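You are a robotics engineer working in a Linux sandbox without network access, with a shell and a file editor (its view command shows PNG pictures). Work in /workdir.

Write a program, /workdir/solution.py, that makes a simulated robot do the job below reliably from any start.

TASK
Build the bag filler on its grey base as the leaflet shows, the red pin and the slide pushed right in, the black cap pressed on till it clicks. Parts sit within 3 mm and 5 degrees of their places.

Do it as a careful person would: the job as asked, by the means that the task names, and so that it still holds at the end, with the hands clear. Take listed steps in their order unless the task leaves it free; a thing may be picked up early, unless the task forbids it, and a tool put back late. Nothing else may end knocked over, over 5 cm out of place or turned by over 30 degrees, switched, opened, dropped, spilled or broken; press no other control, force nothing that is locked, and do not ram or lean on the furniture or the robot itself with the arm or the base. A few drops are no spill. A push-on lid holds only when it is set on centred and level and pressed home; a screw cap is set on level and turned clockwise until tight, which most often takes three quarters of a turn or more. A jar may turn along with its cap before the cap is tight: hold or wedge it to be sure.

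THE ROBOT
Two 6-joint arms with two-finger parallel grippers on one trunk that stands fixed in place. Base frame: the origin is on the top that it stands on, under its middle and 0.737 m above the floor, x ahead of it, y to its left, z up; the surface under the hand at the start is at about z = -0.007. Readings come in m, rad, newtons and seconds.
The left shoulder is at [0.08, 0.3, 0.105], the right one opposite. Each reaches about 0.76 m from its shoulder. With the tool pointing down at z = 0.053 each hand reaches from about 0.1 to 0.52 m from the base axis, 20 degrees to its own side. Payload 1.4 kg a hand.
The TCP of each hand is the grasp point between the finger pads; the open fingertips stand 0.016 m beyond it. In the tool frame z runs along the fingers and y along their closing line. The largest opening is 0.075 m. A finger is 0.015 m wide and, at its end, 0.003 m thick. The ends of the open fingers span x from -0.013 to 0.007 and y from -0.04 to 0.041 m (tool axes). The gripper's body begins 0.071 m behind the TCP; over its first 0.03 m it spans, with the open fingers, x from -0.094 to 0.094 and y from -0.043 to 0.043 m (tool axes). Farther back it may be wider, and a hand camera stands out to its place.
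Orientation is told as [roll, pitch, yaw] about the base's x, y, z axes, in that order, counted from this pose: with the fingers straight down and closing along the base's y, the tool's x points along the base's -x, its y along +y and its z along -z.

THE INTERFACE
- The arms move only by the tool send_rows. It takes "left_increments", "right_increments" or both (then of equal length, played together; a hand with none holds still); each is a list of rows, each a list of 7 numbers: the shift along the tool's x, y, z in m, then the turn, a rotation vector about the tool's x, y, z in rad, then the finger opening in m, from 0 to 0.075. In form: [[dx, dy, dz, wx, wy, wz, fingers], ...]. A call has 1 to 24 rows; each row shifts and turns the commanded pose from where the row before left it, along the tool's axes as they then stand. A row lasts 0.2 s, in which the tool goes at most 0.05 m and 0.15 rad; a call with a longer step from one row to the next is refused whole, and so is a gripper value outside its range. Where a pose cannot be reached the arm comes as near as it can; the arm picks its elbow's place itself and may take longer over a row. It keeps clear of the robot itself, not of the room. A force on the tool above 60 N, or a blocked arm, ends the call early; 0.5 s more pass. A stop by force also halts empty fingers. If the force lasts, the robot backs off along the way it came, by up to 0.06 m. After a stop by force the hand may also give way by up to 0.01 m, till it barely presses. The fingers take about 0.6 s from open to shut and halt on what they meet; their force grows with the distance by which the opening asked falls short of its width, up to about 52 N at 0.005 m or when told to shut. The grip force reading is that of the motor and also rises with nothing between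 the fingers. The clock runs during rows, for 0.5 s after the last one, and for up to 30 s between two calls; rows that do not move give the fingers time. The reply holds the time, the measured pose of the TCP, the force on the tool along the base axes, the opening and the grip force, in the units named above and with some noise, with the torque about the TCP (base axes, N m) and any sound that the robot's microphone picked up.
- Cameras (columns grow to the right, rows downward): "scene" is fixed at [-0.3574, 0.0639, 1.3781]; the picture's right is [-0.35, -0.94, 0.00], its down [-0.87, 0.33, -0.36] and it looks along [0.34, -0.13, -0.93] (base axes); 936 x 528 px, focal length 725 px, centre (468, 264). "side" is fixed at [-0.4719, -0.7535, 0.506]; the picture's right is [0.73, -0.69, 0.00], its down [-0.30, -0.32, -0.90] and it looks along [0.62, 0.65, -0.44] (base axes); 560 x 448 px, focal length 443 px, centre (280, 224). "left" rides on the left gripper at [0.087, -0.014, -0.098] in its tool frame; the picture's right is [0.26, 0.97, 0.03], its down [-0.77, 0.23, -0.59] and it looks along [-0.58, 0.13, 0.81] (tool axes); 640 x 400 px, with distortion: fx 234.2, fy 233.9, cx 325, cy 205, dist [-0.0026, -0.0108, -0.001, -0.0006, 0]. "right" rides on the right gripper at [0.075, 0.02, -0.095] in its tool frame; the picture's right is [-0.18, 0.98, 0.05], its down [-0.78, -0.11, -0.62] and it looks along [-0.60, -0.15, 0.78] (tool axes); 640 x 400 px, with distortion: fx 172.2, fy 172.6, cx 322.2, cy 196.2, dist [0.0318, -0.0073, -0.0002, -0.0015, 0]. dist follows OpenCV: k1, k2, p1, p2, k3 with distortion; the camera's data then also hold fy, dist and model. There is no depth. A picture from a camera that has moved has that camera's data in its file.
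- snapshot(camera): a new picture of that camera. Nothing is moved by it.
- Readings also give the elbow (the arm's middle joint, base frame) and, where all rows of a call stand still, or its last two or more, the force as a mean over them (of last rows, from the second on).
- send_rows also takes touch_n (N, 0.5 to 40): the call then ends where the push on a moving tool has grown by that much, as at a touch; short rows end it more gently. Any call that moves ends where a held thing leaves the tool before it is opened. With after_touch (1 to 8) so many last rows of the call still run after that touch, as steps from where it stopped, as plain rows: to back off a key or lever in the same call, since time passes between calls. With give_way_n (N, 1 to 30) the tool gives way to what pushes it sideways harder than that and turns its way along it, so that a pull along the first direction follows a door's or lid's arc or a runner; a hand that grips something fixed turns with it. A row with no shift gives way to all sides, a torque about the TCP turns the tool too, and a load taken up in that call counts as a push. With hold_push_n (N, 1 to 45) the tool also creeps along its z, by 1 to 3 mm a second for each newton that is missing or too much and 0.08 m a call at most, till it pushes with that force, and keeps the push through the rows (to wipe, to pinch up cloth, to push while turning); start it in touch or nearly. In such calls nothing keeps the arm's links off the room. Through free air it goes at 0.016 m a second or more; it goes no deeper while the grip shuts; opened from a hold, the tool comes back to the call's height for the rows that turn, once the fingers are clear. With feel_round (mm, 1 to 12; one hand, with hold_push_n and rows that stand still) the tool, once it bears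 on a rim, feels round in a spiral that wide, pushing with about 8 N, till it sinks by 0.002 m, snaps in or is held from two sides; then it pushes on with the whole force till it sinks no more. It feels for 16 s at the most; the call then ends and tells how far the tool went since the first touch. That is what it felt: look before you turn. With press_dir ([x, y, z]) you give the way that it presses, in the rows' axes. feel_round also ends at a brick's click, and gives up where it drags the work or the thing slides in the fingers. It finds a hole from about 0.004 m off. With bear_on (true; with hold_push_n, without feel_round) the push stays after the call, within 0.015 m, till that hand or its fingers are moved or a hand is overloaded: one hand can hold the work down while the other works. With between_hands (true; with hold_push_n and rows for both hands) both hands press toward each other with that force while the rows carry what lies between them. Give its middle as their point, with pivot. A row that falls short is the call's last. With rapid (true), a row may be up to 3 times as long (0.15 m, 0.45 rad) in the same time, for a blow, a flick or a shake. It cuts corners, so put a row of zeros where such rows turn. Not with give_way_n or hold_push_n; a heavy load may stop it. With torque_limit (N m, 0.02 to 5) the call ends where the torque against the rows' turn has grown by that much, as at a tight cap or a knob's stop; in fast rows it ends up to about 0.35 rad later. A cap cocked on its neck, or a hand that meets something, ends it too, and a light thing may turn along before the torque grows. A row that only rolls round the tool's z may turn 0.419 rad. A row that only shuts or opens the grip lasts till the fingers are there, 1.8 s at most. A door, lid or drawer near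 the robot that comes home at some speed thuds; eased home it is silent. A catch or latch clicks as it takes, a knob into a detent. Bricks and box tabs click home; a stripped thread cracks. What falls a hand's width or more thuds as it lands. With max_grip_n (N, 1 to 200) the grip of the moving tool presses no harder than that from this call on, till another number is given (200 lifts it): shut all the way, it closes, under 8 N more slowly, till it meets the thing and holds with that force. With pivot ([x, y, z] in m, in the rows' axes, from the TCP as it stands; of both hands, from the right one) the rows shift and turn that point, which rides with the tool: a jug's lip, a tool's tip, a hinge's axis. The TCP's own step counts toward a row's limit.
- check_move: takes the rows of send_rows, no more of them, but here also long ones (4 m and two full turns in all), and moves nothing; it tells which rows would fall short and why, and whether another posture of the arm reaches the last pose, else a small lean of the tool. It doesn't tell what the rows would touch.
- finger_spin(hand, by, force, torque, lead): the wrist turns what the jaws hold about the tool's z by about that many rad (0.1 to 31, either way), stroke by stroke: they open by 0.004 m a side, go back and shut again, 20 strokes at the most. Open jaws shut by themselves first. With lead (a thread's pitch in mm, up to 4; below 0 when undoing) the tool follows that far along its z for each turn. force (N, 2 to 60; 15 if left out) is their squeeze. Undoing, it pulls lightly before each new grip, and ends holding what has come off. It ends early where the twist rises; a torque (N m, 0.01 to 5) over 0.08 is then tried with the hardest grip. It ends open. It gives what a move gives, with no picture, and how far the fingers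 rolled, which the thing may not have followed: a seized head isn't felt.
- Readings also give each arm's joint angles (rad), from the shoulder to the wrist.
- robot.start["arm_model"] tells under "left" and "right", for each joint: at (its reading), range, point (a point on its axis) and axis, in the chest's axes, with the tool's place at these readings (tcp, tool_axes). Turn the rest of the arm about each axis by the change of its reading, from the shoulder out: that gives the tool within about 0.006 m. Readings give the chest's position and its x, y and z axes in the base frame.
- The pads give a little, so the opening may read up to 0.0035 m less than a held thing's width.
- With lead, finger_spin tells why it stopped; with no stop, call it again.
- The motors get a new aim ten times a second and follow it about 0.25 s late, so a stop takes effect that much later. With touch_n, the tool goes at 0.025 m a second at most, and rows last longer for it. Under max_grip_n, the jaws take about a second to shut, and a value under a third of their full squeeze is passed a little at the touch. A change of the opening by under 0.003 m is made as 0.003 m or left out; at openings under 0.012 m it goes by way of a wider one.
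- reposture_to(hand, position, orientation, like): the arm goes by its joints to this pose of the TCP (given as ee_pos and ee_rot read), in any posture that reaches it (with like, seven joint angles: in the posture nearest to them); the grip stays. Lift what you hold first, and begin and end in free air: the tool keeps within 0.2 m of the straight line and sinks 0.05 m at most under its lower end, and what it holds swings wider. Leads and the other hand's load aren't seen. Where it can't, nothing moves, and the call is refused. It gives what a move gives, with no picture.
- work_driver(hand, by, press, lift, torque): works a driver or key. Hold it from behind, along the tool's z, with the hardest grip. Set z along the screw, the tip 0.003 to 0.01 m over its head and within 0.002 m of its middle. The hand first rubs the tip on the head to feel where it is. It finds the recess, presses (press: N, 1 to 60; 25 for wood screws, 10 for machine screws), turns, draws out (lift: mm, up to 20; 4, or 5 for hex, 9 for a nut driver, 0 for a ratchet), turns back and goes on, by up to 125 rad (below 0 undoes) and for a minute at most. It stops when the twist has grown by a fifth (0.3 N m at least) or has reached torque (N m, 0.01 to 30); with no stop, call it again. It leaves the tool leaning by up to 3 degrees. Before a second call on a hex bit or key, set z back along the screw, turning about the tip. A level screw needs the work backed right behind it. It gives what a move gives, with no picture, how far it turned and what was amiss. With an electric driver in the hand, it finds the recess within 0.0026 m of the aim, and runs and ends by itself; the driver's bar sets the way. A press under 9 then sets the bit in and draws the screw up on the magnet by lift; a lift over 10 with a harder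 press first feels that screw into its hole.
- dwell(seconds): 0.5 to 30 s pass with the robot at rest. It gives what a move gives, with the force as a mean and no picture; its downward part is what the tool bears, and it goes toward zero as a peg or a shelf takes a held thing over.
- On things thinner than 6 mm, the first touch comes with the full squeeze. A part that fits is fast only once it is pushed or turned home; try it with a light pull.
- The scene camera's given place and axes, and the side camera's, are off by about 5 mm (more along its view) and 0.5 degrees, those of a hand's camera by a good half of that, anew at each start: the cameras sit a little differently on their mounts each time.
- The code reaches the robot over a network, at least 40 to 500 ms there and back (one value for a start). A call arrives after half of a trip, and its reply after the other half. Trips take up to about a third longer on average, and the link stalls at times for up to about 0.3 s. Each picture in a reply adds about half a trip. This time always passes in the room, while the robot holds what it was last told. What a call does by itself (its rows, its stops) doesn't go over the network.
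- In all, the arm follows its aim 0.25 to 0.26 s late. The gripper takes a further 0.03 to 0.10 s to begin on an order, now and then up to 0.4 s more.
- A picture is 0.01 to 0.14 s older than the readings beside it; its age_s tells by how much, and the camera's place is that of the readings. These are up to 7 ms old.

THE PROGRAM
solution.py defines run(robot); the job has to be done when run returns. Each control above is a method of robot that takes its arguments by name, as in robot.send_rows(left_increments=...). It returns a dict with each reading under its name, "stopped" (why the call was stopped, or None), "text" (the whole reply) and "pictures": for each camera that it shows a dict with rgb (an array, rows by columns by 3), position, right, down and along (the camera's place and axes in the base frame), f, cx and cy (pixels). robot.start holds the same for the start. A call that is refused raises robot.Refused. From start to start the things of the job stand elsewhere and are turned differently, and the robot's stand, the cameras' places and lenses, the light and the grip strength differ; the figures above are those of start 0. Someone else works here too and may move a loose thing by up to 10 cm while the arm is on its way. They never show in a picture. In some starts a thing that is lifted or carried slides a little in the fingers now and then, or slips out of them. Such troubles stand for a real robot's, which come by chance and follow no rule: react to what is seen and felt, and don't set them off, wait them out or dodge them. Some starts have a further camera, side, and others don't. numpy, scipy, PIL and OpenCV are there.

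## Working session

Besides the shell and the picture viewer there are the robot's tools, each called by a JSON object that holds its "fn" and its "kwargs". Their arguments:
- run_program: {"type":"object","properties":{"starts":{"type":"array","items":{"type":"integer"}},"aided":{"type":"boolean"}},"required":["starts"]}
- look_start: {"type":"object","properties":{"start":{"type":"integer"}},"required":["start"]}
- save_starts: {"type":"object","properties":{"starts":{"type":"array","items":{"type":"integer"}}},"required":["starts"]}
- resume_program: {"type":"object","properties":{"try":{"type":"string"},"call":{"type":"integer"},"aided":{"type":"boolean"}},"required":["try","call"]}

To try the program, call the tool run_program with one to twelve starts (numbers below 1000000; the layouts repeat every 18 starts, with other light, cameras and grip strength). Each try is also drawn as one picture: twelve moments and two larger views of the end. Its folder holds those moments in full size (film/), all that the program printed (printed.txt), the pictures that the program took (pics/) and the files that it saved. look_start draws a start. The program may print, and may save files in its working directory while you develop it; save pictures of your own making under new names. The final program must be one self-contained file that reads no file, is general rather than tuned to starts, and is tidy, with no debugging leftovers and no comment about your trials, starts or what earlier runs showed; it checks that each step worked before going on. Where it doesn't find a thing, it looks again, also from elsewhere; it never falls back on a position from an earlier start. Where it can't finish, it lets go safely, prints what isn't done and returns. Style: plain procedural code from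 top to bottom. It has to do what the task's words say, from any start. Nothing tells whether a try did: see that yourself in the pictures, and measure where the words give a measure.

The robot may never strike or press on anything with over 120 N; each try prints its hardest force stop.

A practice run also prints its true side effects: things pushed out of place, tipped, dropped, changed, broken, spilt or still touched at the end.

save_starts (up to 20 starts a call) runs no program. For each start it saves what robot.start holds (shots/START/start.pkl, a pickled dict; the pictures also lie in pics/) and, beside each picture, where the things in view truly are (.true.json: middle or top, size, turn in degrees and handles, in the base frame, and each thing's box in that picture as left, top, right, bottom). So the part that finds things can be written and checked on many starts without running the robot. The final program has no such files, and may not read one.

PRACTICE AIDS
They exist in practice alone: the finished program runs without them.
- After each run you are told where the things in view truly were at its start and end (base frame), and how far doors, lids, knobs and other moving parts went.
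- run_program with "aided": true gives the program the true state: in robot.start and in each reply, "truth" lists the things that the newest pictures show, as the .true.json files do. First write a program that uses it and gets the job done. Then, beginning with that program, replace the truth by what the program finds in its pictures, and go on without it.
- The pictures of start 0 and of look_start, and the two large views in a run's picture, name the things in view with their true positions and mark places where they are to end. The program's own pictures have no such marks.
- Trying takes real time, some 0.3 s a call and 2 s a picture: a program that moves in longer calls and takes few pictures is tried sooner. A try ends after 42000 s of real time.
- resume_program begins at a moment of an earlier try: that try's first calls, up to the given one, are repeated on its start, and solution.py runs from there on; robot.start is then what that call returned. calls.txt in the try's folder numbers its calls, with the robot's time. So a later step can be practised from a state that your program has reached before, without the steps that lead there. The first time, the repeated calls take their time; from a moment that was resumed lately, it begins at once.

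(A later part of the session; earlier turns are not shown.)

```bash
cd /workdir; ls; ls dev
```

```text
dev
pics
runs
shots
solution.py
start0
v
ba.pkl
ba.py
base0.py
err.py
fake0.py
fing.py
kin0.py
lib.py
order.txt
p0_head.py
p1_solids.py
p2_parts.py
p3_arm.py
p3a_cam.py
p4_world.py
p5_fit.py
rect.py
shapes_par.py
sheet.py
t.py
views0.py
x.npy
```

```bash
cd /workdir/dev; cat p0_head.py p1_solids.py p2_parts.py
```

```text
"""Builds the bag filler: dish, column, pin, head, cap, spout, slide, cover, hopper and lid, in the leaflet's order."""
import cv2
import numpy as np
from scipy.spatial import ConvexHull, cKDTree
from scipy.spatial.transform import Rotation

MM = 0.001


# ---------------------------------------------------------------- poses

def turn(axis, angle):
    """Pose that turns about the x, y or z axis (0, 1, 2)."""
    return pose_of(Rotation.from_rotvec(np.eye(3)[axis] * angle).as_matrix())


def shift(x, y=None, z=None):
    return pose_of(np.eye(3), x if y is None else (x, y, z))


def pose_of(axes, origin=(0, 0, 0)):
    pose = np.eye(4)
    pose[:3, :3], pose[:3, 3] = axes, origin
    return pose


def inv(pose):
    return np.linalg.inv(pose)


def apply(pose, points):
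    return np.asarray(points) @ pose[:3, :3].T + pose[:3, 3]


def unit(vectors):
    return vectors / np.maximum(np.linalg.norm(vectors, axis=-1, keepdims=True), 1e-12)


def nudged(pose, step):
    """The pose shifted by step[:3] and turned about its own origin by step[3:], in outer axes."""
    return pose_of(Rotation.from_rotvec(step[3:]).as_matrix() @ pose[:3, :3], pose[:3, 3] + step[:3])


def between(pose, other):
    """The step that nudges pose into other."""
    return np.r_[other[:3, 3] - pose[:3, 3], Rotation.from_matrix(other[:3, :3] @ pose[:3, :3].T).as_rotvec()]


# ---------------------------------------------------------------- solids

def box(x0, x1, y0, y1, z0, z1):
    return np.array([[x, y, z] for x in (x0, x1) for y in (y0, y1) for z in (z0, z1)], float)


def frame(x, y, inner_x, inner_y, wall, z0, z1):
    """Four walls round an opening with the given half widths."""
    a, b = inner_x + wall, inner_y + wall
    return [box(x - a, x - inner_x, y - b, y + b, z0, z1), box(x + inner_x, x + a, y - b, y + b, z0, z1),
            box(x - a, x + a, y - b, y - inner_y, z0, z1), box(x - a, x + a, y + inner_y, y + b, z0, z1)]


def ring(centre, radius, axis=2, spacing=2.0, start=0.0, end=2 * np.pi):
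    """Points and tangents along a circle."""
    count = int(max(10 * (end - start) / (2 * np.pi), radius * (end - start) / spacing) + 1.37)
    angle = start + (end - start) * (np.arange(count) + 0.5) / count
    u, v = np.eye(3)[(axis + 1) % 3], np.eye(3)[(axis + 2) % 3]
    cos, sin = np.cos(angle)[:, None], np.sin(angle)[:, None]
    return np.add(centre, radius * (cos * u + sin * v)), cos * v - sin * u


def line(a, b, spacing=2.0):
    """Points and tangents along a straight edge."""
    a, b = np.asarray(a, float), np.asarray(b, float)
    count = int(np.linalg.norm(b - a) / spacing + 0.87) or 1
    return a + (b - a) * ((np.arange(count) + 0.5) / count)[:, None], np.tile(unit(b - a), (count, 1))


def solid(blocks=(), turned=(), marks=(), spacing=2.0, plain=False):
    """A body of convex blocks (corner lists) and turned pieces (x, y, outline of radius and height).

    Sizes are given in mm. Marks are further visible edges with the way they face; plain blocks show no edges."""
    planes, edges = [], []
    for corners in blocks:
        faces = np.unique(ConvexHull(corners).equations.round(9), axis=0)
        planes.append(faces)
        on = np.abs(corners @ faces[:, :3].T + faces[:, 3]) < 1e-4
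        edges += [line(corners[i], corners[j], spacing) for j in range(len(corners)) for i in range(j)
                  if not plain and (on[i] & on[j]).sum() > 1]
    cones = []
    for x, y, outline in turned:
        for (r0, z0), (r1, z1) in zip(outline, outline[1:] + outline[:1]):
            if r0 > 0:
                edges.append(ring((x, y, z0), r0, 2, spacing))
            if r0 > 0 or r1 > 0:
                cones.append((x, y, r0, z0, r1, z1 + 1e-3 * (z1 == z0)))
    most = max([len(p) for p in planes] + [1])
    body = {"planes": np.array([np.resize(p, (most, 4)) for p in planes]).reshape(-1, most, 4) * [1, 1, 1, MM],
            "cones": np.array(cones).reshape(-1, 6) * MM, "spacing": spacing * MM,
            "turned": [(np.array([x, y]) * MM, np.array(outline) * MM) for x, y, outline in turned]}
    points, tangents, outward = np.zeros((3, 0, 3))
    if edges:
        points, tangents = np.vstack([e[0] for e in edges]) * MM, np.vstack([e[1] for e in edges])
        u = unit(np.cross(tangents, [0.31, 0.53, 0.79]))
        angle = np.arange(24)[:, None, None] * np.pi / 12
        around = np.cos(angle) * u + np.sin(angle) * np.cross(tangents, u)
        free = distance(body, (points + 0.3 * MM * around).reshape(-1, 3)).reshape(24, -1) > 0
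        keep = (np.abs(free.sum(0) - 12) > 1) & (free.sum(0) > 2)
        keep[[max(pair) for pair in cKDTree(points).query_pairs(0.3 * MM)]] = False
        points, tangents, outward = points[keep], tangents[keep], unit((around * free[..., None]).sum(0))[keep]
    body["points"] = np.vstack([points] + [m[0] * MM for m, _ in marks])
    body["tangents"] = np.vstack([tangents] + [m[1] for m, _ in marks])
    body["outward"] = np.vstack([outward] + [np.broadcast_to(facing, m[0].shape) for m, facing in marks])
    hull = [c for c in blocks] + [ring((x, y, z), r, 2, r / 3 + 1)[0] for x, y, outline in turned for r, z in outline]
    body["corners"] = np.vstack(hull) * MM
    body["middle"] = (body["corners"].min(0) + body["corners"].max(0)) / 2
    body["radius"] = np.linalg.norm(body["corners"] - body["middle"], axis=1).max()
    return body


def distance(body, points):
    """Signed distance of points from the body, a little too small near the corners of blocks."""
    result = np.full(len(points), np.inf)
    for planes in body["planes"]:
        height = planes[:, :3] @ points.T + planes[:, 3:]
        result = np.minimum(result, height.max(0))
    for centre, outline in body["turned"]:
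        r, z = np.linalg.norm(points[:, :2] - centre, axis=1), points[:, 2]
        nearest, inside = np.full(len(points), np.inf), np.zeros(len(points), bool)
        for (r0, z0), (r1, z1) in zip(outline, np.roll(outline, -1, 0)):
            if r0 > 0 or r1 > 0:
                t = np.clip(((r - r0) * (r1 - r0) + (z - z0) * (z1 - z0)) / ((r1 - r0) ** 2 + (z1 - z0) ** 2), 0, 1)
                nearest = np.minimum(nearest, np.hypot(r - r0 - t * (r1 - r0), z - z0 - t * (z1 - z0)))
                if z0 != z1:
                    inside ^= ((z0 > z) != (z1 > z)) & (r < r0 + (z - z0) * (r1 - r0) / (z1 - z0))
        result = np.minimum(result, np.where(inside, -nearest, nearest))
    return result


def first_hit(body, eye, rays):
    """How far along each ray from the eye the body begins, in lengths of that ray; inf where it is missed."""
    result = np.full(len(rays), np.inf)
    along = rays @ (body["middle"] - eye)
    near = np.sum((body["middle"] - eye) ** 2) - along ** 2 / np.sum(rays ** 2, 1) < body["radius"] ** 2 * 1.05
    rays, hit = rays[near], result[near]
    with np.errstate(divide="ignore", invalid="ignore"):
        if len(body["planes"]):
            rate = body["planes"][..., :3] @ rays.T + 1e-15
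            t = -(body["planes"] @ np.r_[eye, 1])[..., None] / rate
            enter, leave = np.where(rate < 0, t, 0).max(1), np.where(rate > 0, t, np.inf).min(1)
            hit = np.where(enter < leave, enter, np.inf).min(0)
        if len(body["cones"]):
            x, y, r0, z0, r1, z1 = body["cones"].T[..., None]
            slope = (r1 - r0) / (z1 - z0)
            r, dr = r0 + slope * (eye[2] - z0), slope * rays[:, 2]
            a = rays[:, 0] ** 2 + rays[:, 1] ** 2 - dr ** 2
            b = (eye[0] - x) * rays[:, 0] + (eye[1] - y) * rays[:, 1] - r * dr
            root = np.sqrt(b ** 2 - a * ((eye[0] - x) ** 2 + (eye[1] - y) ** 2 - r ** 2))
            for t in ((-b - root) / a, (-b + root) / a):
                z = eye[2] + t * rays[:, 2]
                hit = np.minimum(hit, np.where((t > 0) & ((z - z0) * (z - z1) <= 0), t, np.inf).min(0))
    result[near] = hit
    return result


def all_edges(body, eye):
    """Points, tangents and outward directions of the sharp edges and of the round outlines seen from the eye."""
    points, tangents, outward = [body["points"]], [body["tangents"]], [body["outward"]]
    for x, y, r0, z0, r1, z1 in body["cones"]:
        normal = unit(np.array([z1 - z0, r0 - r1]))
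        if normal[0] > 0.05:
            cos = (normal[0] * r0 + normal[1] * (z0 - eye[2])) / (normal[0] * np.hypot(eye[0] - x, eye[1] - y) + 1e-9)
            for side in (-1, 1) if abs(cos) < 1 else ():
                angle = np.arctan2(eye[1] - y, eye[0] - x) + side * np.arccos(cos)
                c, s = np.cos(angle), np.sin(angle)
                p, t = line((x + r0 * c, y + r0 * s, z0), (x + r1 * c, y + r1 * s, z1), body["spacing"])
                points.append(p)
                tangents.append(t)
                outward.append(np.tile([normal[0] * c, normal[0] * s, normal[1]], (len(p), 1)))
    return np.vstack(points), np.vstack(tangents), np.vstack(outward)


def unhidden(eye, points, things):
    """Which of the points the eye sees past the things, a list of (body, pose)."""
    seen = np.ones(len(points), bool)
    for body, pose in things:
        seen[seen] = first_hit(body, apply(inv(pose), eye), (points[seen] - eye) @ pose[:3, :3]) > 1
    return seen


# ---------------------------------------------------------------- the things, in mm, each in its own frame

UP, DOWN = np.array([0.0, 0, 1]), np.array([0.0, 0, -1])


def dish_edges(height, inset, facing):
    """The dish's rounded outline at one height; it faces outward where no other way is given."""
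    radius, edges = 9.7 - inset, []
    for quarter, (x, y) in enumerate(((1, 1), (-1, 1), (-1, -1), (1, -1))):
        edges.append(ring((35.3 * x, 18.3 * y, height), radius, 2, 2, quarter * np.pi / 2, (quarter + 1) * np.pi / 2))
    for s in (-1, 1):
        edges.append(line((35.3 * s, (inset - 28) * s, height), (-35.3 * s, (inset - 28) * s, height))[:2])
        edges.append(line(((45 - inset) * s, 18.3 * s, height), ((45 - inset) * s, -18.3 * s, height))[:2])
    return [(edge, unit(edge[0] * [1, 2, 0]) if facing is None else facing) for edge in edges]


def finger(side):
    """A finger, with its inner face at y = 0."""
    blade = [(-6, 0, 16), (6.5, 0, 16), (-6, 2.5, 16), (6.5, 2.5, 16), (-45, 0, -34), (6.7, 0, -14), (6.7, 7.5, -14),
             (-29, 7.5, -14), (6.7, 0, -34), (6.7, 15, -34), (-45, 13, -34)]
    root = [(-45, 0, -34), (6.7, 0, -34), (6.7, 15, -34), (-45, 13, -34), (7, 22.5, -51), (7, 28, -62), (7, 3, -62),
            (-70, 0, -62), (-70, 26, -62), (-60, 0, -52)]
    edges = [((-5.4, 0, 16), (-45.6, 1.3, -33.6)), ((6.5, 1.6, 16), (6.7, 7.1, -14)),
             ((6.7, 7.1, -14), (7.1, 22.2, -51.2)), ((7.1, 22.2, -51.2), (1.2, 28.1, -61)),
             ((-5.4, 0, 16), (6.5, 1.6, 16))] + [((1.2, 28.1, -61), (6.5, 5.1, -63.2))] * (side < 0)
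    flip = np.array([1, side, 1])
    return solid([blade * flip, root * flip], plain=True,
                 marks=[(line(a * flip, b * flip, 2.5), (20, 0, -20)) for a, b in edges])


BODY = {
    "base": solid([box(-85, 85, -82, 82, 0, 10.3)] + frame(-55.2, 35.2, 10.3, 10.3, 5.4, 10.3, 60)
                  + frame(20, -42, 46.8, 29.3, 2.2, 10.3, 13.5), spacing=3,
                  marks=[(ring((-55.2, 35.2 + 15.7 * s, 33.5), 3.3, 1), (0, s, 0)) for s in (-1, 1)]),
    "dish": solid([np.vstack([box(-44.5, 44.5, -22, 22, 0, 19.9), box(-39, 39, -27.5, 27.5, 0, 19.9)])], plain=True,
                  marks=dish_edges(20, 0.3, UP) + dish_edges(0, 0, None)),
    "column": solid([box(-10, 10, -10, 10, 0, 158), box(-15, 15, -15, 15, 100.6, 107.2)],
                    [(0, 0, [(0, 158), (5, 158), (5, 168), (0, 168)])],
                    marks=[(ring((0, 10 * s, 23), 3.3, 1), (0, s, 0)) for s in (-1, 1)]),
    "pin": solid(turned=[(0, 0, [(0, 0), (9, 0), (9, 15), (2.6, 15), (2.6, 50), (0.5, 54), (0, 54)])], spacing=1.5),
    "head": solid(frame(0, 0, 10.2, 10.2, 5.2, 22.2, 60)
                  + [box(15.4, 42.6, -9, 9, 22.2, 50), box(42.6, 108, -45, 47, 22.2, 31.8),
                     box(42.6, 50.3, -45, 47, 31.8, 52.5), box(100.3, 108, -45, 47, 31.8, 52.5),
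                     box(63, 87.6, -45, -38.5, 0, 22.2), box(63, 87.6, -57, -45, 0, 7)],
                  [(75.3, -77.2, [(17.8, 0), (26, 0), (26, 7), (17.8, 7)])]
                  + [(75.3 + x, 0, [(0, 52.5), (2.3, 52.5), (2.3, 62), (0, 64)]) for x in (-28.8, 28.8)], spacing=2.5),
    "cap": solid(turned=[(0, 0, [(0, 0), (14, 0), (14, 12.5), (12, 14), (0, 14)])], spacing=1.5),
    "spout": solid(turned=[(0, 0, [(14, 0), (16, 0), (16, 34), (27, 34), (27, 54), (24, 54), (24, 44.3), (14, 34.5)])]),
    "slide": solid([box(-24.2, 24.2, -45.6, 69, 0, 20.4), box(-29, 29, -57, -45.6, 0, 20.4),
                    box(-13.3, 13.3, -56.6, -45.6, 20.4, 42)],
                   marks=[(ring((0, 0, 20.4), 17.6), UP), (ring((0, 0, 0), 17.6), DOWN)]),
    "cover": solid([box(-36, 36, -30, 30, 0, 5.1)], [(0, 0, [(21.5, 5.1), (23.6, 5.1), (23.6, 22), (21.5, 22)])],
                   marks=[(ring((x, 0, 5.1), radius), UP) for x, radius in ((0, 18.9), (-28.7, 2.8), (28.7, 2.8))]),
    "hopper": solid(turned=[(0, 0, [(17, 0), (20, 0), (20, 20), (48, 55), (48, 84), (46, 84), (46, 56), (17, 21)])],
                    spacing=3),
    "lid": solid(turned=[(0, 0, [(0, 0), (43, 0), (43, 6), (49, 6), (49, 9), (9.2, 9), (9.7, 28), (0, 28)])],
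                 spacing=2.5),
    "board": solid([box(-110, 110, -140, 140, 0, 8), box(-54, 56, -21, 39, 8, 30), box(-82, -60, -108, -78, 8, 22)]
                   + frame(-71, 103, 10.8, 10.8, 7.2, 8, 30), spacing=6),
    "leaflet": solid([np.array([(x, y, z) for x in (-210, 210) for y, z in ((-96, 0), (28, 265), (96, 0))], float)],
                     spacing=10),
}
FINGER = {side: finger(side) for side in (-1, 1)}
PALM = solid([box(-96, 8, -50, 50, -92, -62), box(-75, -13, -31, 31, -190, -92)], plain=True)
TRUNK = solid(turned=[(-20, 0, [(0, -10), (62, -10), (62, 70), (30, 90), (30, 500), (0, 500)])], spacing=50)
ARM_LINKS = [solid([box(*sides)], plain=True) for sides in (
    (-45, 60, -45, 45, -110, 35), (-35, 35, -40, 40, -30, 290), (-40, 270, -40, 40, -25, 95), (-30, 100, -35, 35, -35, 65))]
```

```bash
cd /workdir/dev; cat p3_arm.py p3a_cam.py p4_world.py
```

```text
# ---------------------------------------------------------------- the arms
# Joints, from the shoulder: swing, shoulder, elbow, wrist pitch, wrist yaw, roll. All functions take batches.

HANDS = {"left": 1.0, "right": -1.0}
OTHER = {"left": "right", "right": "left"}
LOWEST = np.array([-2.55, -1.0, -1.53, -1.53, -1.53, -2.05])
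HIGHEST = np.array([2.55, 2.05, 1.48, 1.53, 1.53, 2.05])
AXES = (2, 1, 1, 1, 2, 0)
LINKS = np.array([[0, 0, 0], [0.02, 0, 0], [0, 0, 0.264], [0.245, 0, 0.06], [0.074, 0, 0], [0, 0, 0]])
TOOL = pose_of([[0, 0, 1], [0, 1, 0], [-1, 0, 0]], [0.1663, 0, -0.044])


def shoulder(hand):
    return np.array([0.06, 0.3 * HANDS[hand], 0.105])


def link_poses(hand, joints):
    """Poses of the six links and of the tool."""
    poses = [shift(shoulder(hand))]
    for link, axis, angle in zip(LINKS, AXES, np.moveaxis(joints, -1, 0)):
        step = np.tile(shift(link), np.shape(angle) + (1, 1))
        i, j = (axis + 1) % 3, (axis + 2) % 3
        step[..., i, i] = step[..., j, j] = np.cos(angle)
        step[..., j, i], step[..., i, j] = np.sin(angle), -np.sin(angle)
        poses.append(poses[-1] @ step)
    return poses[1:] + [poses[-1] @ TOOL]


def tool_pose(hand, joints):
    return link_poses(hand, joints)[-1]


def joints_for(hand, poses):
    """Joint angles that give these tool poses, elbow up; nan where the arm is too short."""
    last = poses @ inv(TOOL)
    x, y, z = np.moveaxis(last[..., :3, 3] - shoulder(hand), -1, 0)
    swing = np.arctan2(y, x)
    cos, sin = np.cos(swing)[..., None], np.sin(swing)[..., None]
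    ahead, across = cos * last[..., 0, :] + sin * last[..., 1, :], cos * last[..., 1, :] - sin * last[..., 0, :]
    pitch = (np.arctan2(-last[..., 2, 0], ahead[..., 0]) + 1.6) % (2 * np.pi) - 1.6
    r, z = np.hypot(x, y) - 0.02 - 0.074 * np.cos(pitch), z + 0.074 * np.sin(pitch)
    upper, lower = LINKS[2, 2], np.linalg.norm(LINKS[3])
    with np.errstate(invalid="ignore"):
        bend = np.arccos((r * r + z * z - upper ** 2 - lower ** 2) / (2 * upper * lower))
    lean = np.arctan2(r, z) - np.arctan2(lower * np.sin(bend), upper + lower * np.cos(bend))
    elbow = bend - np.arctan2(LINKS[3, 0], LINKS[3, 2])
    return np.stack([swing, lean, elbow, pitch - lean - elbow, np.arcsin(np.clip(across[..., 0], -1, 1)),
                     np.arctan2(-across[..., 2], across[..., 1])], -1)


def joint_room(joints):
    """How far the joint nearest to an end of its range is from it."""
    return np.nan_to_num(np.minimum(joints - LOWEST, HIGHEST - joints).min(-1), nan=-1.0)


def read_pose(reply, hand):
    axes = Rotation.from_euler("xyz", reply[hand + "_ee_rot"]).as_matrix() @ np.diag([-1, 1, -1])
    return pose_of(axes, reply[hand + "_ee_pos"])


# ---------------------------------------------------------------- pictures

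def view_of(picture):
    """A picture with its lens and the pose of its camera as reported."""
    axes = np.array([picture["right"], picture["down"], picture["along"]], float).T
    rgb = picture["rgb"].astype(np.float32)
    return {"rgb": rgb, "tone": np.sqrt(cv2.GaussianBlur(rgb, (0, 0), 0.6) + 8) * 8,
            "pose": pose_of(Rotation.from_matrix(axes).as_matrix(), picture["position"]),
            "f": np.array([picture["f"], picture.get("fy", picture["f"])]),
            "centre": np.array([picture["cx"], picture["cy"]]) - 0.5, "dist": picture.get("dist", np.zeros(5))}


def project(view, points):
    """Pixels of points given in the camera's frame."""
    k1, k2, p1, p2, k3 = view["dist"]
    depth = np.maximum(points[..., 2], 1e-4)
    x, y = points[..., 0] / depth, points[..., 1] / depth
    r2 = np.minimum(x * x + y * y, 6.0)
    gain = 1 + r2 * (k1 + r2 * (k2 + r2 * k3))
    bent = np.stack([x * gain + 2 * p1 * x * y + p2 * (r2 + 2 * x * x),
                     y * gain + 2 * p2 * x * y + p1 * (r2 + 2 * y * y)], -1)
    return bent * view["f"] + view["centre"]


def in_picture(view, pixels, border=3):
    return np.all((pixels > border) & (pixels < np.array(view["rgb"].shape[1::-1]) - 1 - border), -1)


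def sample(image, pixels):
    pixels = np.clip(pixels, -9999, 9999).astype(np.float32)
    return cv2.remap(image, pixels[..., 0], pixels[..., 1], cv2.INTER_CUBIC, borderMode=cv2.BORDER_REPLICATE)


def edge_offsets(view, pixels, normals, span):
    """Along each normal: the offsets, in pixels, of the edges in the picture, and their strengths from 0 to 1."""
    steps = np.arange(-span - 1, span + 1.01, 0.5)
    along = normals[:, ::-1] * [1, -1]
    colours = sum(sample(view["tone"], (pixels + side * along)[:, None] + steps[:, None] * normals[:, None])
                  for side in (-1.2, 0, 1.2)) / 3
    slope = np.linalg.norm(colours[:, 2:] - colours[:, :-2], axis=2)
    left, middle, right = slope[:, :-2], slope[:, 1:-1], slope[:, 2:]
    peak = (middle > left) & (middle >= right)
    offsets = steps[2:-2] + 0.25 * np.clip((left - right) / np.minimum(left - 2 * middle + right, -1e-6), -1, 1)
    return offsets, peak * middle ** 2 / (middle ** 2 + 3.0 ** 2)


# ---------------------------------------------------------------- what is believed about the world
# Every thing and camera has a pose in its parent's frame. Each arm has a fixed error and a changing play in every
# joint. One Kalman filter holds the errors of all these, six numbers each.

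ARM_ERRORS = [hand + kind for hand in HANDS for kind in (" error", " play")]
NODES = ARM_ERRORS + ["left camera", "right camera", "scene camera", "table"] + list(BODY)
SLOT = {name: slice(6 * i, 6 * i + 6) for i, name in enumerate(NODES)}
JOINT_ERROR = np.radians([0.4, 0.4, 0.4, 2.0, 2.5, 3.5])
JOINT_PLAY = np.radians([0.1, 0.1, 0.12, 0.35, 0.35, 0.35])


def spread(x, y, z, about_x, about_y, about_z):
    """Standard deviations given in mm and degrees."""
    return np.r_[np.array([x, y, z]) * MM, np.radians([about_x, about_y, about_z])]


def new_world(robot):
    world = {"robot": robot, "parent": {}, "value": {}, "cov": np.zeros((6 * len(NODES),) * 2), "read": {},
             "opening": {}, "mount": {}, "built": [], "tint": {}}
    for hand in HANDS:
        world["read"][hand] = read_pose(robot.start, hand)
        world["opening"][hand] = robot.start[hand + "_opening"]
        world["mount"][hand] = inv(world["read"][hand]) @ view_of(robot.start["pictures"][hand])["pose"]
        believe(world, hand + " error", None, np.zeros(6), JOINT_ERROR)
        believe(world, hand + " play", None, np.zeros(6), JOINT_PLAY)
        believe(world, hand + " camera", hand, world["mount"][hand], spread(3.5, 2.5, 3.5, 0.3, 0.3, 0.3))
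    believe(world, "scene camera", None, view_of(robot.start["pictures"]["scene"])["pose"], spread(5, 5, 9, .5, .5, .5))
    believe(world, "table", None, shift(0, 0, -0.005), spread(0, 0, 5, 0, 0, 0))
    return world


def believe(world, name, parent, value, deviations):
    """Sets a belief anew, apart from all others."""
    world["parent"][name], world["value"][name] = parent, value
    world["cov"][SLOT[name], :] = world["cov"][:, SLOT[name]] = 0
    world["cov"][SLOT[name], SLOT[name]] = np.diag(deviations ** 2)


def doubt(world, name, deviations):
    world["cov"][SLOT[name], SLOT[name]] += np.diag(deviations ** 2)


def joint_error(world, hand):
    return world["value"][hand + " error"] + world["value"][hand + " play"]


def true_joints(world, hand):
    return joints_for(hand, world["read"][hand]) + joint_error(world, hand)


def where(world, name):
    """The pose of a thing, camera or hand in the robot's base frame."""
    if name is None:
        return np.eye(4)
    if name in HANDS:
        return tool_pose(name, true_joints(world, name))
    return where(world, world["parent"][name]) @ world["value"][name]


def influence(world, name):
    """How each error of the filter moves the named pose: rows of velocity at the origin, then of spin."""
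    if name in HANDS:
        result = np.zeros((6, len(world["cov"])))
        links = link_poses(name, true_joints(world, name))
        screws = np.array([np.r_[np.cross(p[:3, 3], p[:3, axis]), p[:3, axis]] for p, axis in zip(links, AXES)]).T
        result[:, SLOT[name + " error"]] = result[:, SLOT[name + " play"]] = screws
        return result
    if name is None:
        return np.zeros((6, len(world["cov"])))
    result = influence(world, world["parent"][name])
    result[:, SLOT[name]] = own_influence(world, name)
    return result


def own_influence(world, name):
    axes, origin = where(world, world["parent"][name])[:3, :3], where(world, name)[:3, 3]
    return np.block([[axes, np.cross(origin, axes.T).T], [np.zeros((3, 3)), axes]])


def corrected(world, step):
    """A copy of the world with its errors changed by the step."""
    values = {name: value + step[SLOT[name]] if name in ARM_ERRORS else nudged(value, step[SLOT[name]])
              for name, value in world["value"].items()}
    return {**world, "value": values}


def attach(world, name, parent):
    """Makes a thing ride on another parent from now on, where it is and as surely as that is known."""
    pose, relative = where(world, name), influence(world, name) - influence(world, parent)
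    world["parent"][name], world["value"][name] = parent, inv(where(world, parent)) @ pose
    change = np.eye(len(world["cov"]))
    change[SLOT[name]] = np.linalg.solve(own_influence(world, name), relative)
    world["cov"] = change @ world["cov"] @ change.T


def learn(world, name, rows, misses, deviations):
    """Takes in that combinations (rows) of a thing's own six errors amount to the misses."""
    full = np.zeros((len(rows), len(world["cov"])))
    full[:, SLOT[name]] = rows
    gain = world["cov"] @ full.T @ np.linalg.inv(full @ world["cov"] @ full.T + np.diag(np.square(deviations)))
    world["value"] = corrected(world, gain @ misses)["value"]
    world["cov"] = world["cov"] - gain @ full @ world["cov"]


def note_hand(world, hand, pose):
    """Takes in a new reading of the hand's pose. The play in its joints is forgotten as they move."""
    moved = np.abs(joints_for(hand, pose) - joints_for(hand, world["read"][hand])).max()
    kept, slot = np.exp(-moved / 0.6), SLOT[hand + " play"]
    world["read"][hand] = pose
    world["value"][hand + " play"] = world["value"][hand + " play"] * kept
    world["cov"][slot, :] *= kept
    world["cov"][:, slot] *= kept
    doubt(world, hand + " play", JOINT_PLAY * np.sqrt(1 - kept ** 2))


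def placed(world, leave_out=()):
    """All things whose place is known, as (body, pose)."""
    return [(BODY[name], where(world, name)) for name in BODY if name in world["value"] and name not in leave_out]


def gripper(pose, opening):
    return [(FINGER[side], pose @ shift(0, side * opening / 2, 0)) for side in FINGER] + [(PALM, pose)]
```

```bash
cd /workdir/dev; cat p5_fit.py lib.py
```

```text
# ---------------------------------------------------------------- fitting known shapes to a picture

def blockers(world, view):
    """Everything that may hide a thing from this camera, as (body, pose)."""
    things = placed(world)
    for hand in HANDS:
        things += gripper(where(world, hand), world["opening"][hand])
        if view["camera"] != hand + " camera":
            things += list(zip(ARM_LINKS, link_poses(hand, true_joints(world, hand))))
    return things + [(TRUNK, np.eye(4))]


def visible_edges(view, camera, body, pose, things, most=400):
    """The body's edge points and tangents, in its own frame, that the camera sees past the things."""
    points, tangents, outward = all_edges(body, apply(inv(pose), camera[:3, 3]))
    seen = in_picture(view, project(view, apply(inv(camera) @ pose, points)))
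    seen[seen] = unhidden(camera[:3, 3], apply(pose, points[seen] + 0.25 * MM * outward[seen]), things)
    keep = np.flatnonzero(seen)[::seen.sum() // most + 1]
    return points[keep], tangents[keep]


def edge_pixels(view, camera, pose, points, tangents):
    """Pixels and normals of edge points, and how far a small motion of the body shifts each along its normal."""
    outer = apply(pose, points)
    pixels = project(view, apply(inv(camera), outer))
    rates = (project(view, apply(inv(camera), outer[:, None] + 1e-5 * np.eye(3))) - pixels[:, None]) / 1e-5
    normals = unit(np.einsum("nk,nkj->nj", tangents @ pose[:3, :3].T, rates))[:, ::-1] * [1, -1]
    across = np.einsum("nkj,nj->nk", rates, normals)
    return pixels, normals, np.hstack([across, np.cross(outer, across)])


def nearest_edges(view, pixels, normals, width):
    """The offset of the best edge near each point, and a weight from 0 to 1."""
    offsets, strength = edge_offsets(view, pixels, normals, int(2.5 * width) + 1)
    weights = strength * np.exp(-0.5 * (offsets / width) ** 2)
    best = np.arange(len(pixels)), weights.argmax(1)
    return offsets[best], weights[best]


def edge_directions(tone, blur):
    """A picture of the edges' directions as doubled angles, of length near 1 on a clear edge."""
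    tone = cv2.GaussianBlur(tone, (0, 0), 0.7)
    dx, dy = cv2.Sobel(tone, -1, 1, 0) / 8, cv2.Sobel(tone, -1, 0, 1) / 8
    xx, xy, yy = (dx * dx).sum(2), (dx * dy).sum(2), (dy * dy).sum(2)
    return cv2.GaussianBlur(np.dstack([xx - yy, 2 * xy]) / (xx + yy + 5)[..., None], (0, 0), blur)


def edge_agreement(directions, pixels, normals):
    """How well the picture's edges run along the given ones, for each set of pixels."""
    found = cv2.remap(directions, pixels.astype(np.float32), None, cv2.INTER_NEAREST)
    doubled = np.stack([normals[:, 0] ** 2 - normals[:, 1] ** 2, 2 * normals[:, 0] * normals[:, 1]], -1)
    return found.reshape(len(found), -1) @ doubled.ravel().astype(np.float32) / len(normals)


def first_guesses(world, view, pieces, count):
    """Tries the pieces, as one rigid whole, all over the range that the filter allows; gives the best steps."""
    camera = where(world, view["camera"])
    outer = np.vstack([apply(where(world, name) @ offset, points) for name, offset, points, _ in pieces])
    found = [edge_pixels(view, camera, where(world, name) @ offset, *edges) for name, offset, *edges in pieces]
    some = slice(None, None, len(outer) // 160 + 1)
    outer, normals, rows = outer[some], np.vstack([f[1] for f in found])[some], np.vstack([f[2] for f in found])[some]
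    relative = influence(world, pieces[0][0]) - influence(world, view["camera"])
    variances, modes = np.linalg.eigh(relative @ world["cov"] @ relative.T)
    modes = modes * np.sqrt(np.maximum(variances, 1e-14))
    sizes, mix = np.linalg.eigh((rows @ modes).T @ (rows @ modes) / len(rows))
    modes, sizes = modes @ mix, np.sqrt(np.maximum(sizes, 1e-9))
    spacing = 1.3
    while np.prod(2 * np.floor(3.3 * sizes / spacing) + 1) > 40000:
        spacing *= 1.1
    grid = np.stack(np.meshgrid(*[np.arange(-(3.3 * s // spacing), 3.3 * s // spacing + 1) * spacing / s
                                  for s in sizes]), -1).reshape(-1, 6)
    grid = grid[np.linalg.norm(grid, axis=1) < 3.5]
    twists = grid @ modes.T
    moved = outer + twists[:, None, :3] + np.cross(twists[:, None, 3:], outer)
    pixels = project(view, apply(inv(camera), moved).astype(np.float32))
    scores = edge_agreement(edge_directions(view["tone"], 0.55 * spacing), pixels, normals)
    scores = scores - 0.004 * (grid ** 2).sum(1)
    to_step = world["cov"] @ relative.T @ np.linalg.pinv(relative @ world["cov"] @ relative.T, 1e-10)
    steps = []
    while len(steps) < count and np.isfinite(scores.max()):
        steps.append(to_step @ twists[scores.argmax()])
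        scores[np.linalg.norm((grid - grid[scores.argmax()]) * sizes, axis=1) < max(2.5, 1.5 * spacing)] = -np.inf
    return steps, spacing


def settle_fit(world, view, pieces, step, widths):
    """Draws the pieces' edges onto the picture's. Gives the step, what it tells, and each piece's edge weights."""
    for width in widths:
        trial = corrected(world, step)
        camera, on_camera = where(trial, view["camera"]), influence(trial, view["camera"])
        information, pull, matches = 0, 0, []
        for name, offset, points, tangents in pieces:
            pixels, normals, rows = edge_pixels(view, camera, where(trial, name) @ offset, points, tangents)
            offsets, weights = nearest_edges(view, pixels, normals, width)
            matches.append(weights)
            weighted = rows.T * weights * min(1.0, 40 / len(points)) / 0.5 ** 2
            relative = influence(trial, name) - on_camera
            information = information + relative.T @ (weighted @ rows) @ relative
            pull = pull + relative.T @ (weighted @ offsets)
        after = np.linalg.solve(np.eye(len(step)) + world["cov"] @ information, world["cov"])
        step = after @ (pull + information @ step)
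    return step, (after + after.T) / 2, matches


def edge_pieces(world, view, shapes):
    """The visible edges of shapes given as (name of what carries it, offset from that, body)."""
    camera, things = where(world, view["camera"]), blockers(world, view)
    pieces = [(name, offset, *visible_edges(view, camera, body, where(world, name) @ offset, things))
              for name, offset, body in shapes]
    return [piece for piece in pieces if len(piece[2]) >= 12]


def fit(world, view, shapes):
    """Fits the shapes to the picture. Gives how well their edges match, from 0 to 1, and the world with that fit."""
    pieces = edge_pieces(world, view, shapes)
    if not pieces:
        return 0.0, world
    steps, spacing = first_guesses(world, view, pieces, 4)
    inverse, tried = np.linalg.pinv(world["cov"], 1e-11, hermitian=True), []
    for step in steps:
        pieces = edge_pieces(corrected(world, step), view, shapes)
        if pieces:
            step, _, matches = settle_fit(world, view, pieces, step, [1.3 * spacing, spacing, 1.3, 1.0, 1.0])
            tried.append((np.concatenate(matches).mean() - 0.004 * step @ inverse @ step, step))
    step = max(tried, key=lambda t: t[0])[1] if tried else steps[0]
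    pieces = edge_pieces(corrected(world, step), view, shapes)
    if not pieces:
        return 0.0, world
    step, cov, matches = settle_fit(world, view, pieces, step, [1.0] * 4)
    return np.concatenate(matches).mean(), {**corrected(world, step), "cov": cov}


def shapes_of(names):
    return [(name, np.eye(4), BODY[name]) for name in names]


def fit_fingers(world, view, hand):
    """Finds how the hand's camera sits, from the fingers that it sees."""
    shapes = [(hand, shift(0, side * world["opening"][hand] / 2, 0), FINGER[side]) for side in FINGER]
    match, fitted = fit(world, view, shapes)
    if match > 0.55:
        world.update(fitted)
    return match


import pickle,json,glob,os,sys,time
ORDER=open('/workdir/dev/order.txt').read().split()
for f in ORDER: exec(compile(open(f'/workdir/dev/{f}.py').read(),f,'exec'))
np.set_printoptions(precision=2,suppress=True,linewidth=200)
TRUE={'base':'filler base','dish':'spill dish','column':'filler column','pin':'red locking pin','head':'filler head','cap':'column cap','spout':'bag spout','slide':'portion slide','cover':'slide cover','hopper':'cracker hopper','lid':'hopper lid','board':'filler parts board','leaflet':'filler leaflet'}
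def truth(s):
    out={}
    for f in glob.glob(f'/workdir/shots/{s}/pics/*.true.json'):
        for t in json.load(open(f))['things']: out[t['name']]=t
    return {n:out[k] for n,k in TRUE.items() if k in out}
def true_pose(n,t):
    R=turn(2,np.radians(t['yaw']))
    if n=='pin': R=R@turn(0,-np.pi/2)
    return shift(t['centre'])@R@shift(-BODY[n]['middle'])
class Stub:
    def __init__(s,n): s.start=pickle.load(open(f'/workdir/shots/{n}/start.pkl','rb'))
STARTS=sorted(int(f.split('/')[-2]) for f in glob.glob('/workdir/shots/*/start.pkl'))
def tile(ims,w):
    ims=list(ims)
    while len(ims)%w: ims.append(np.zeros_like(ims[0]))
    return np.vstack([np.hstack(ims[i:i+w]) for i in range(0,len(ims),w)])
def draw(world,view,names,px=360,centre=None,size=None,label='',dots=True):
    cam=where(world,view['camera']); n=names[0]
    c=apply(where(world,n),BODY[n]['middle']) if centre is None else centre; size=size or BODY[n]['radius']*2.3+.01
    e=cam[:3,3]; z=unit(c-e); x=unit(np.cross(z,[0.001,0,1])); y=np.cross(z,x)
    a,b=np.meshgrid(*[np.linspace(-size/2,size/2,px)]*2)
    uv=project(view,apply(inv(cam),c+a[...,None]*x+b[...,None]*y)); im=sample(view['rgb'],uv)*in_picture(view,uv,0)[...,None]
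    im=((im.clip(0,255)/255)**0.65*255).astype('u1')[...,::-1].copy()
    for k,(n,o,P,T) in enumerate(edge_pieces(world,view,shapes_of([n for n in names if n in world['value']])) if dots else []):
        d=apply(where(world,n),P)-e; d=d/(d@z)[:,None]*np.linalg.norm(c-e)
        for u,v in zip(d@x,d@y): cv2.circle(im,(int(((u/size+.5)*(px-1))*16),int(((v/size+.5)*(px-1))*16)),12,[(255,0,255),(0,200,0),(0,120,255)][k%3],-1,cv2.LINE_AA,4)
    cv2.putText(im,str(label),(4,16),0,0.5,(0,0,0),3); cv2.putText(im,str(label),(4,16),0,0.5,(0,255,255),1)
    return im
U=np.array([1e3]*3+[57.3]*3)
```

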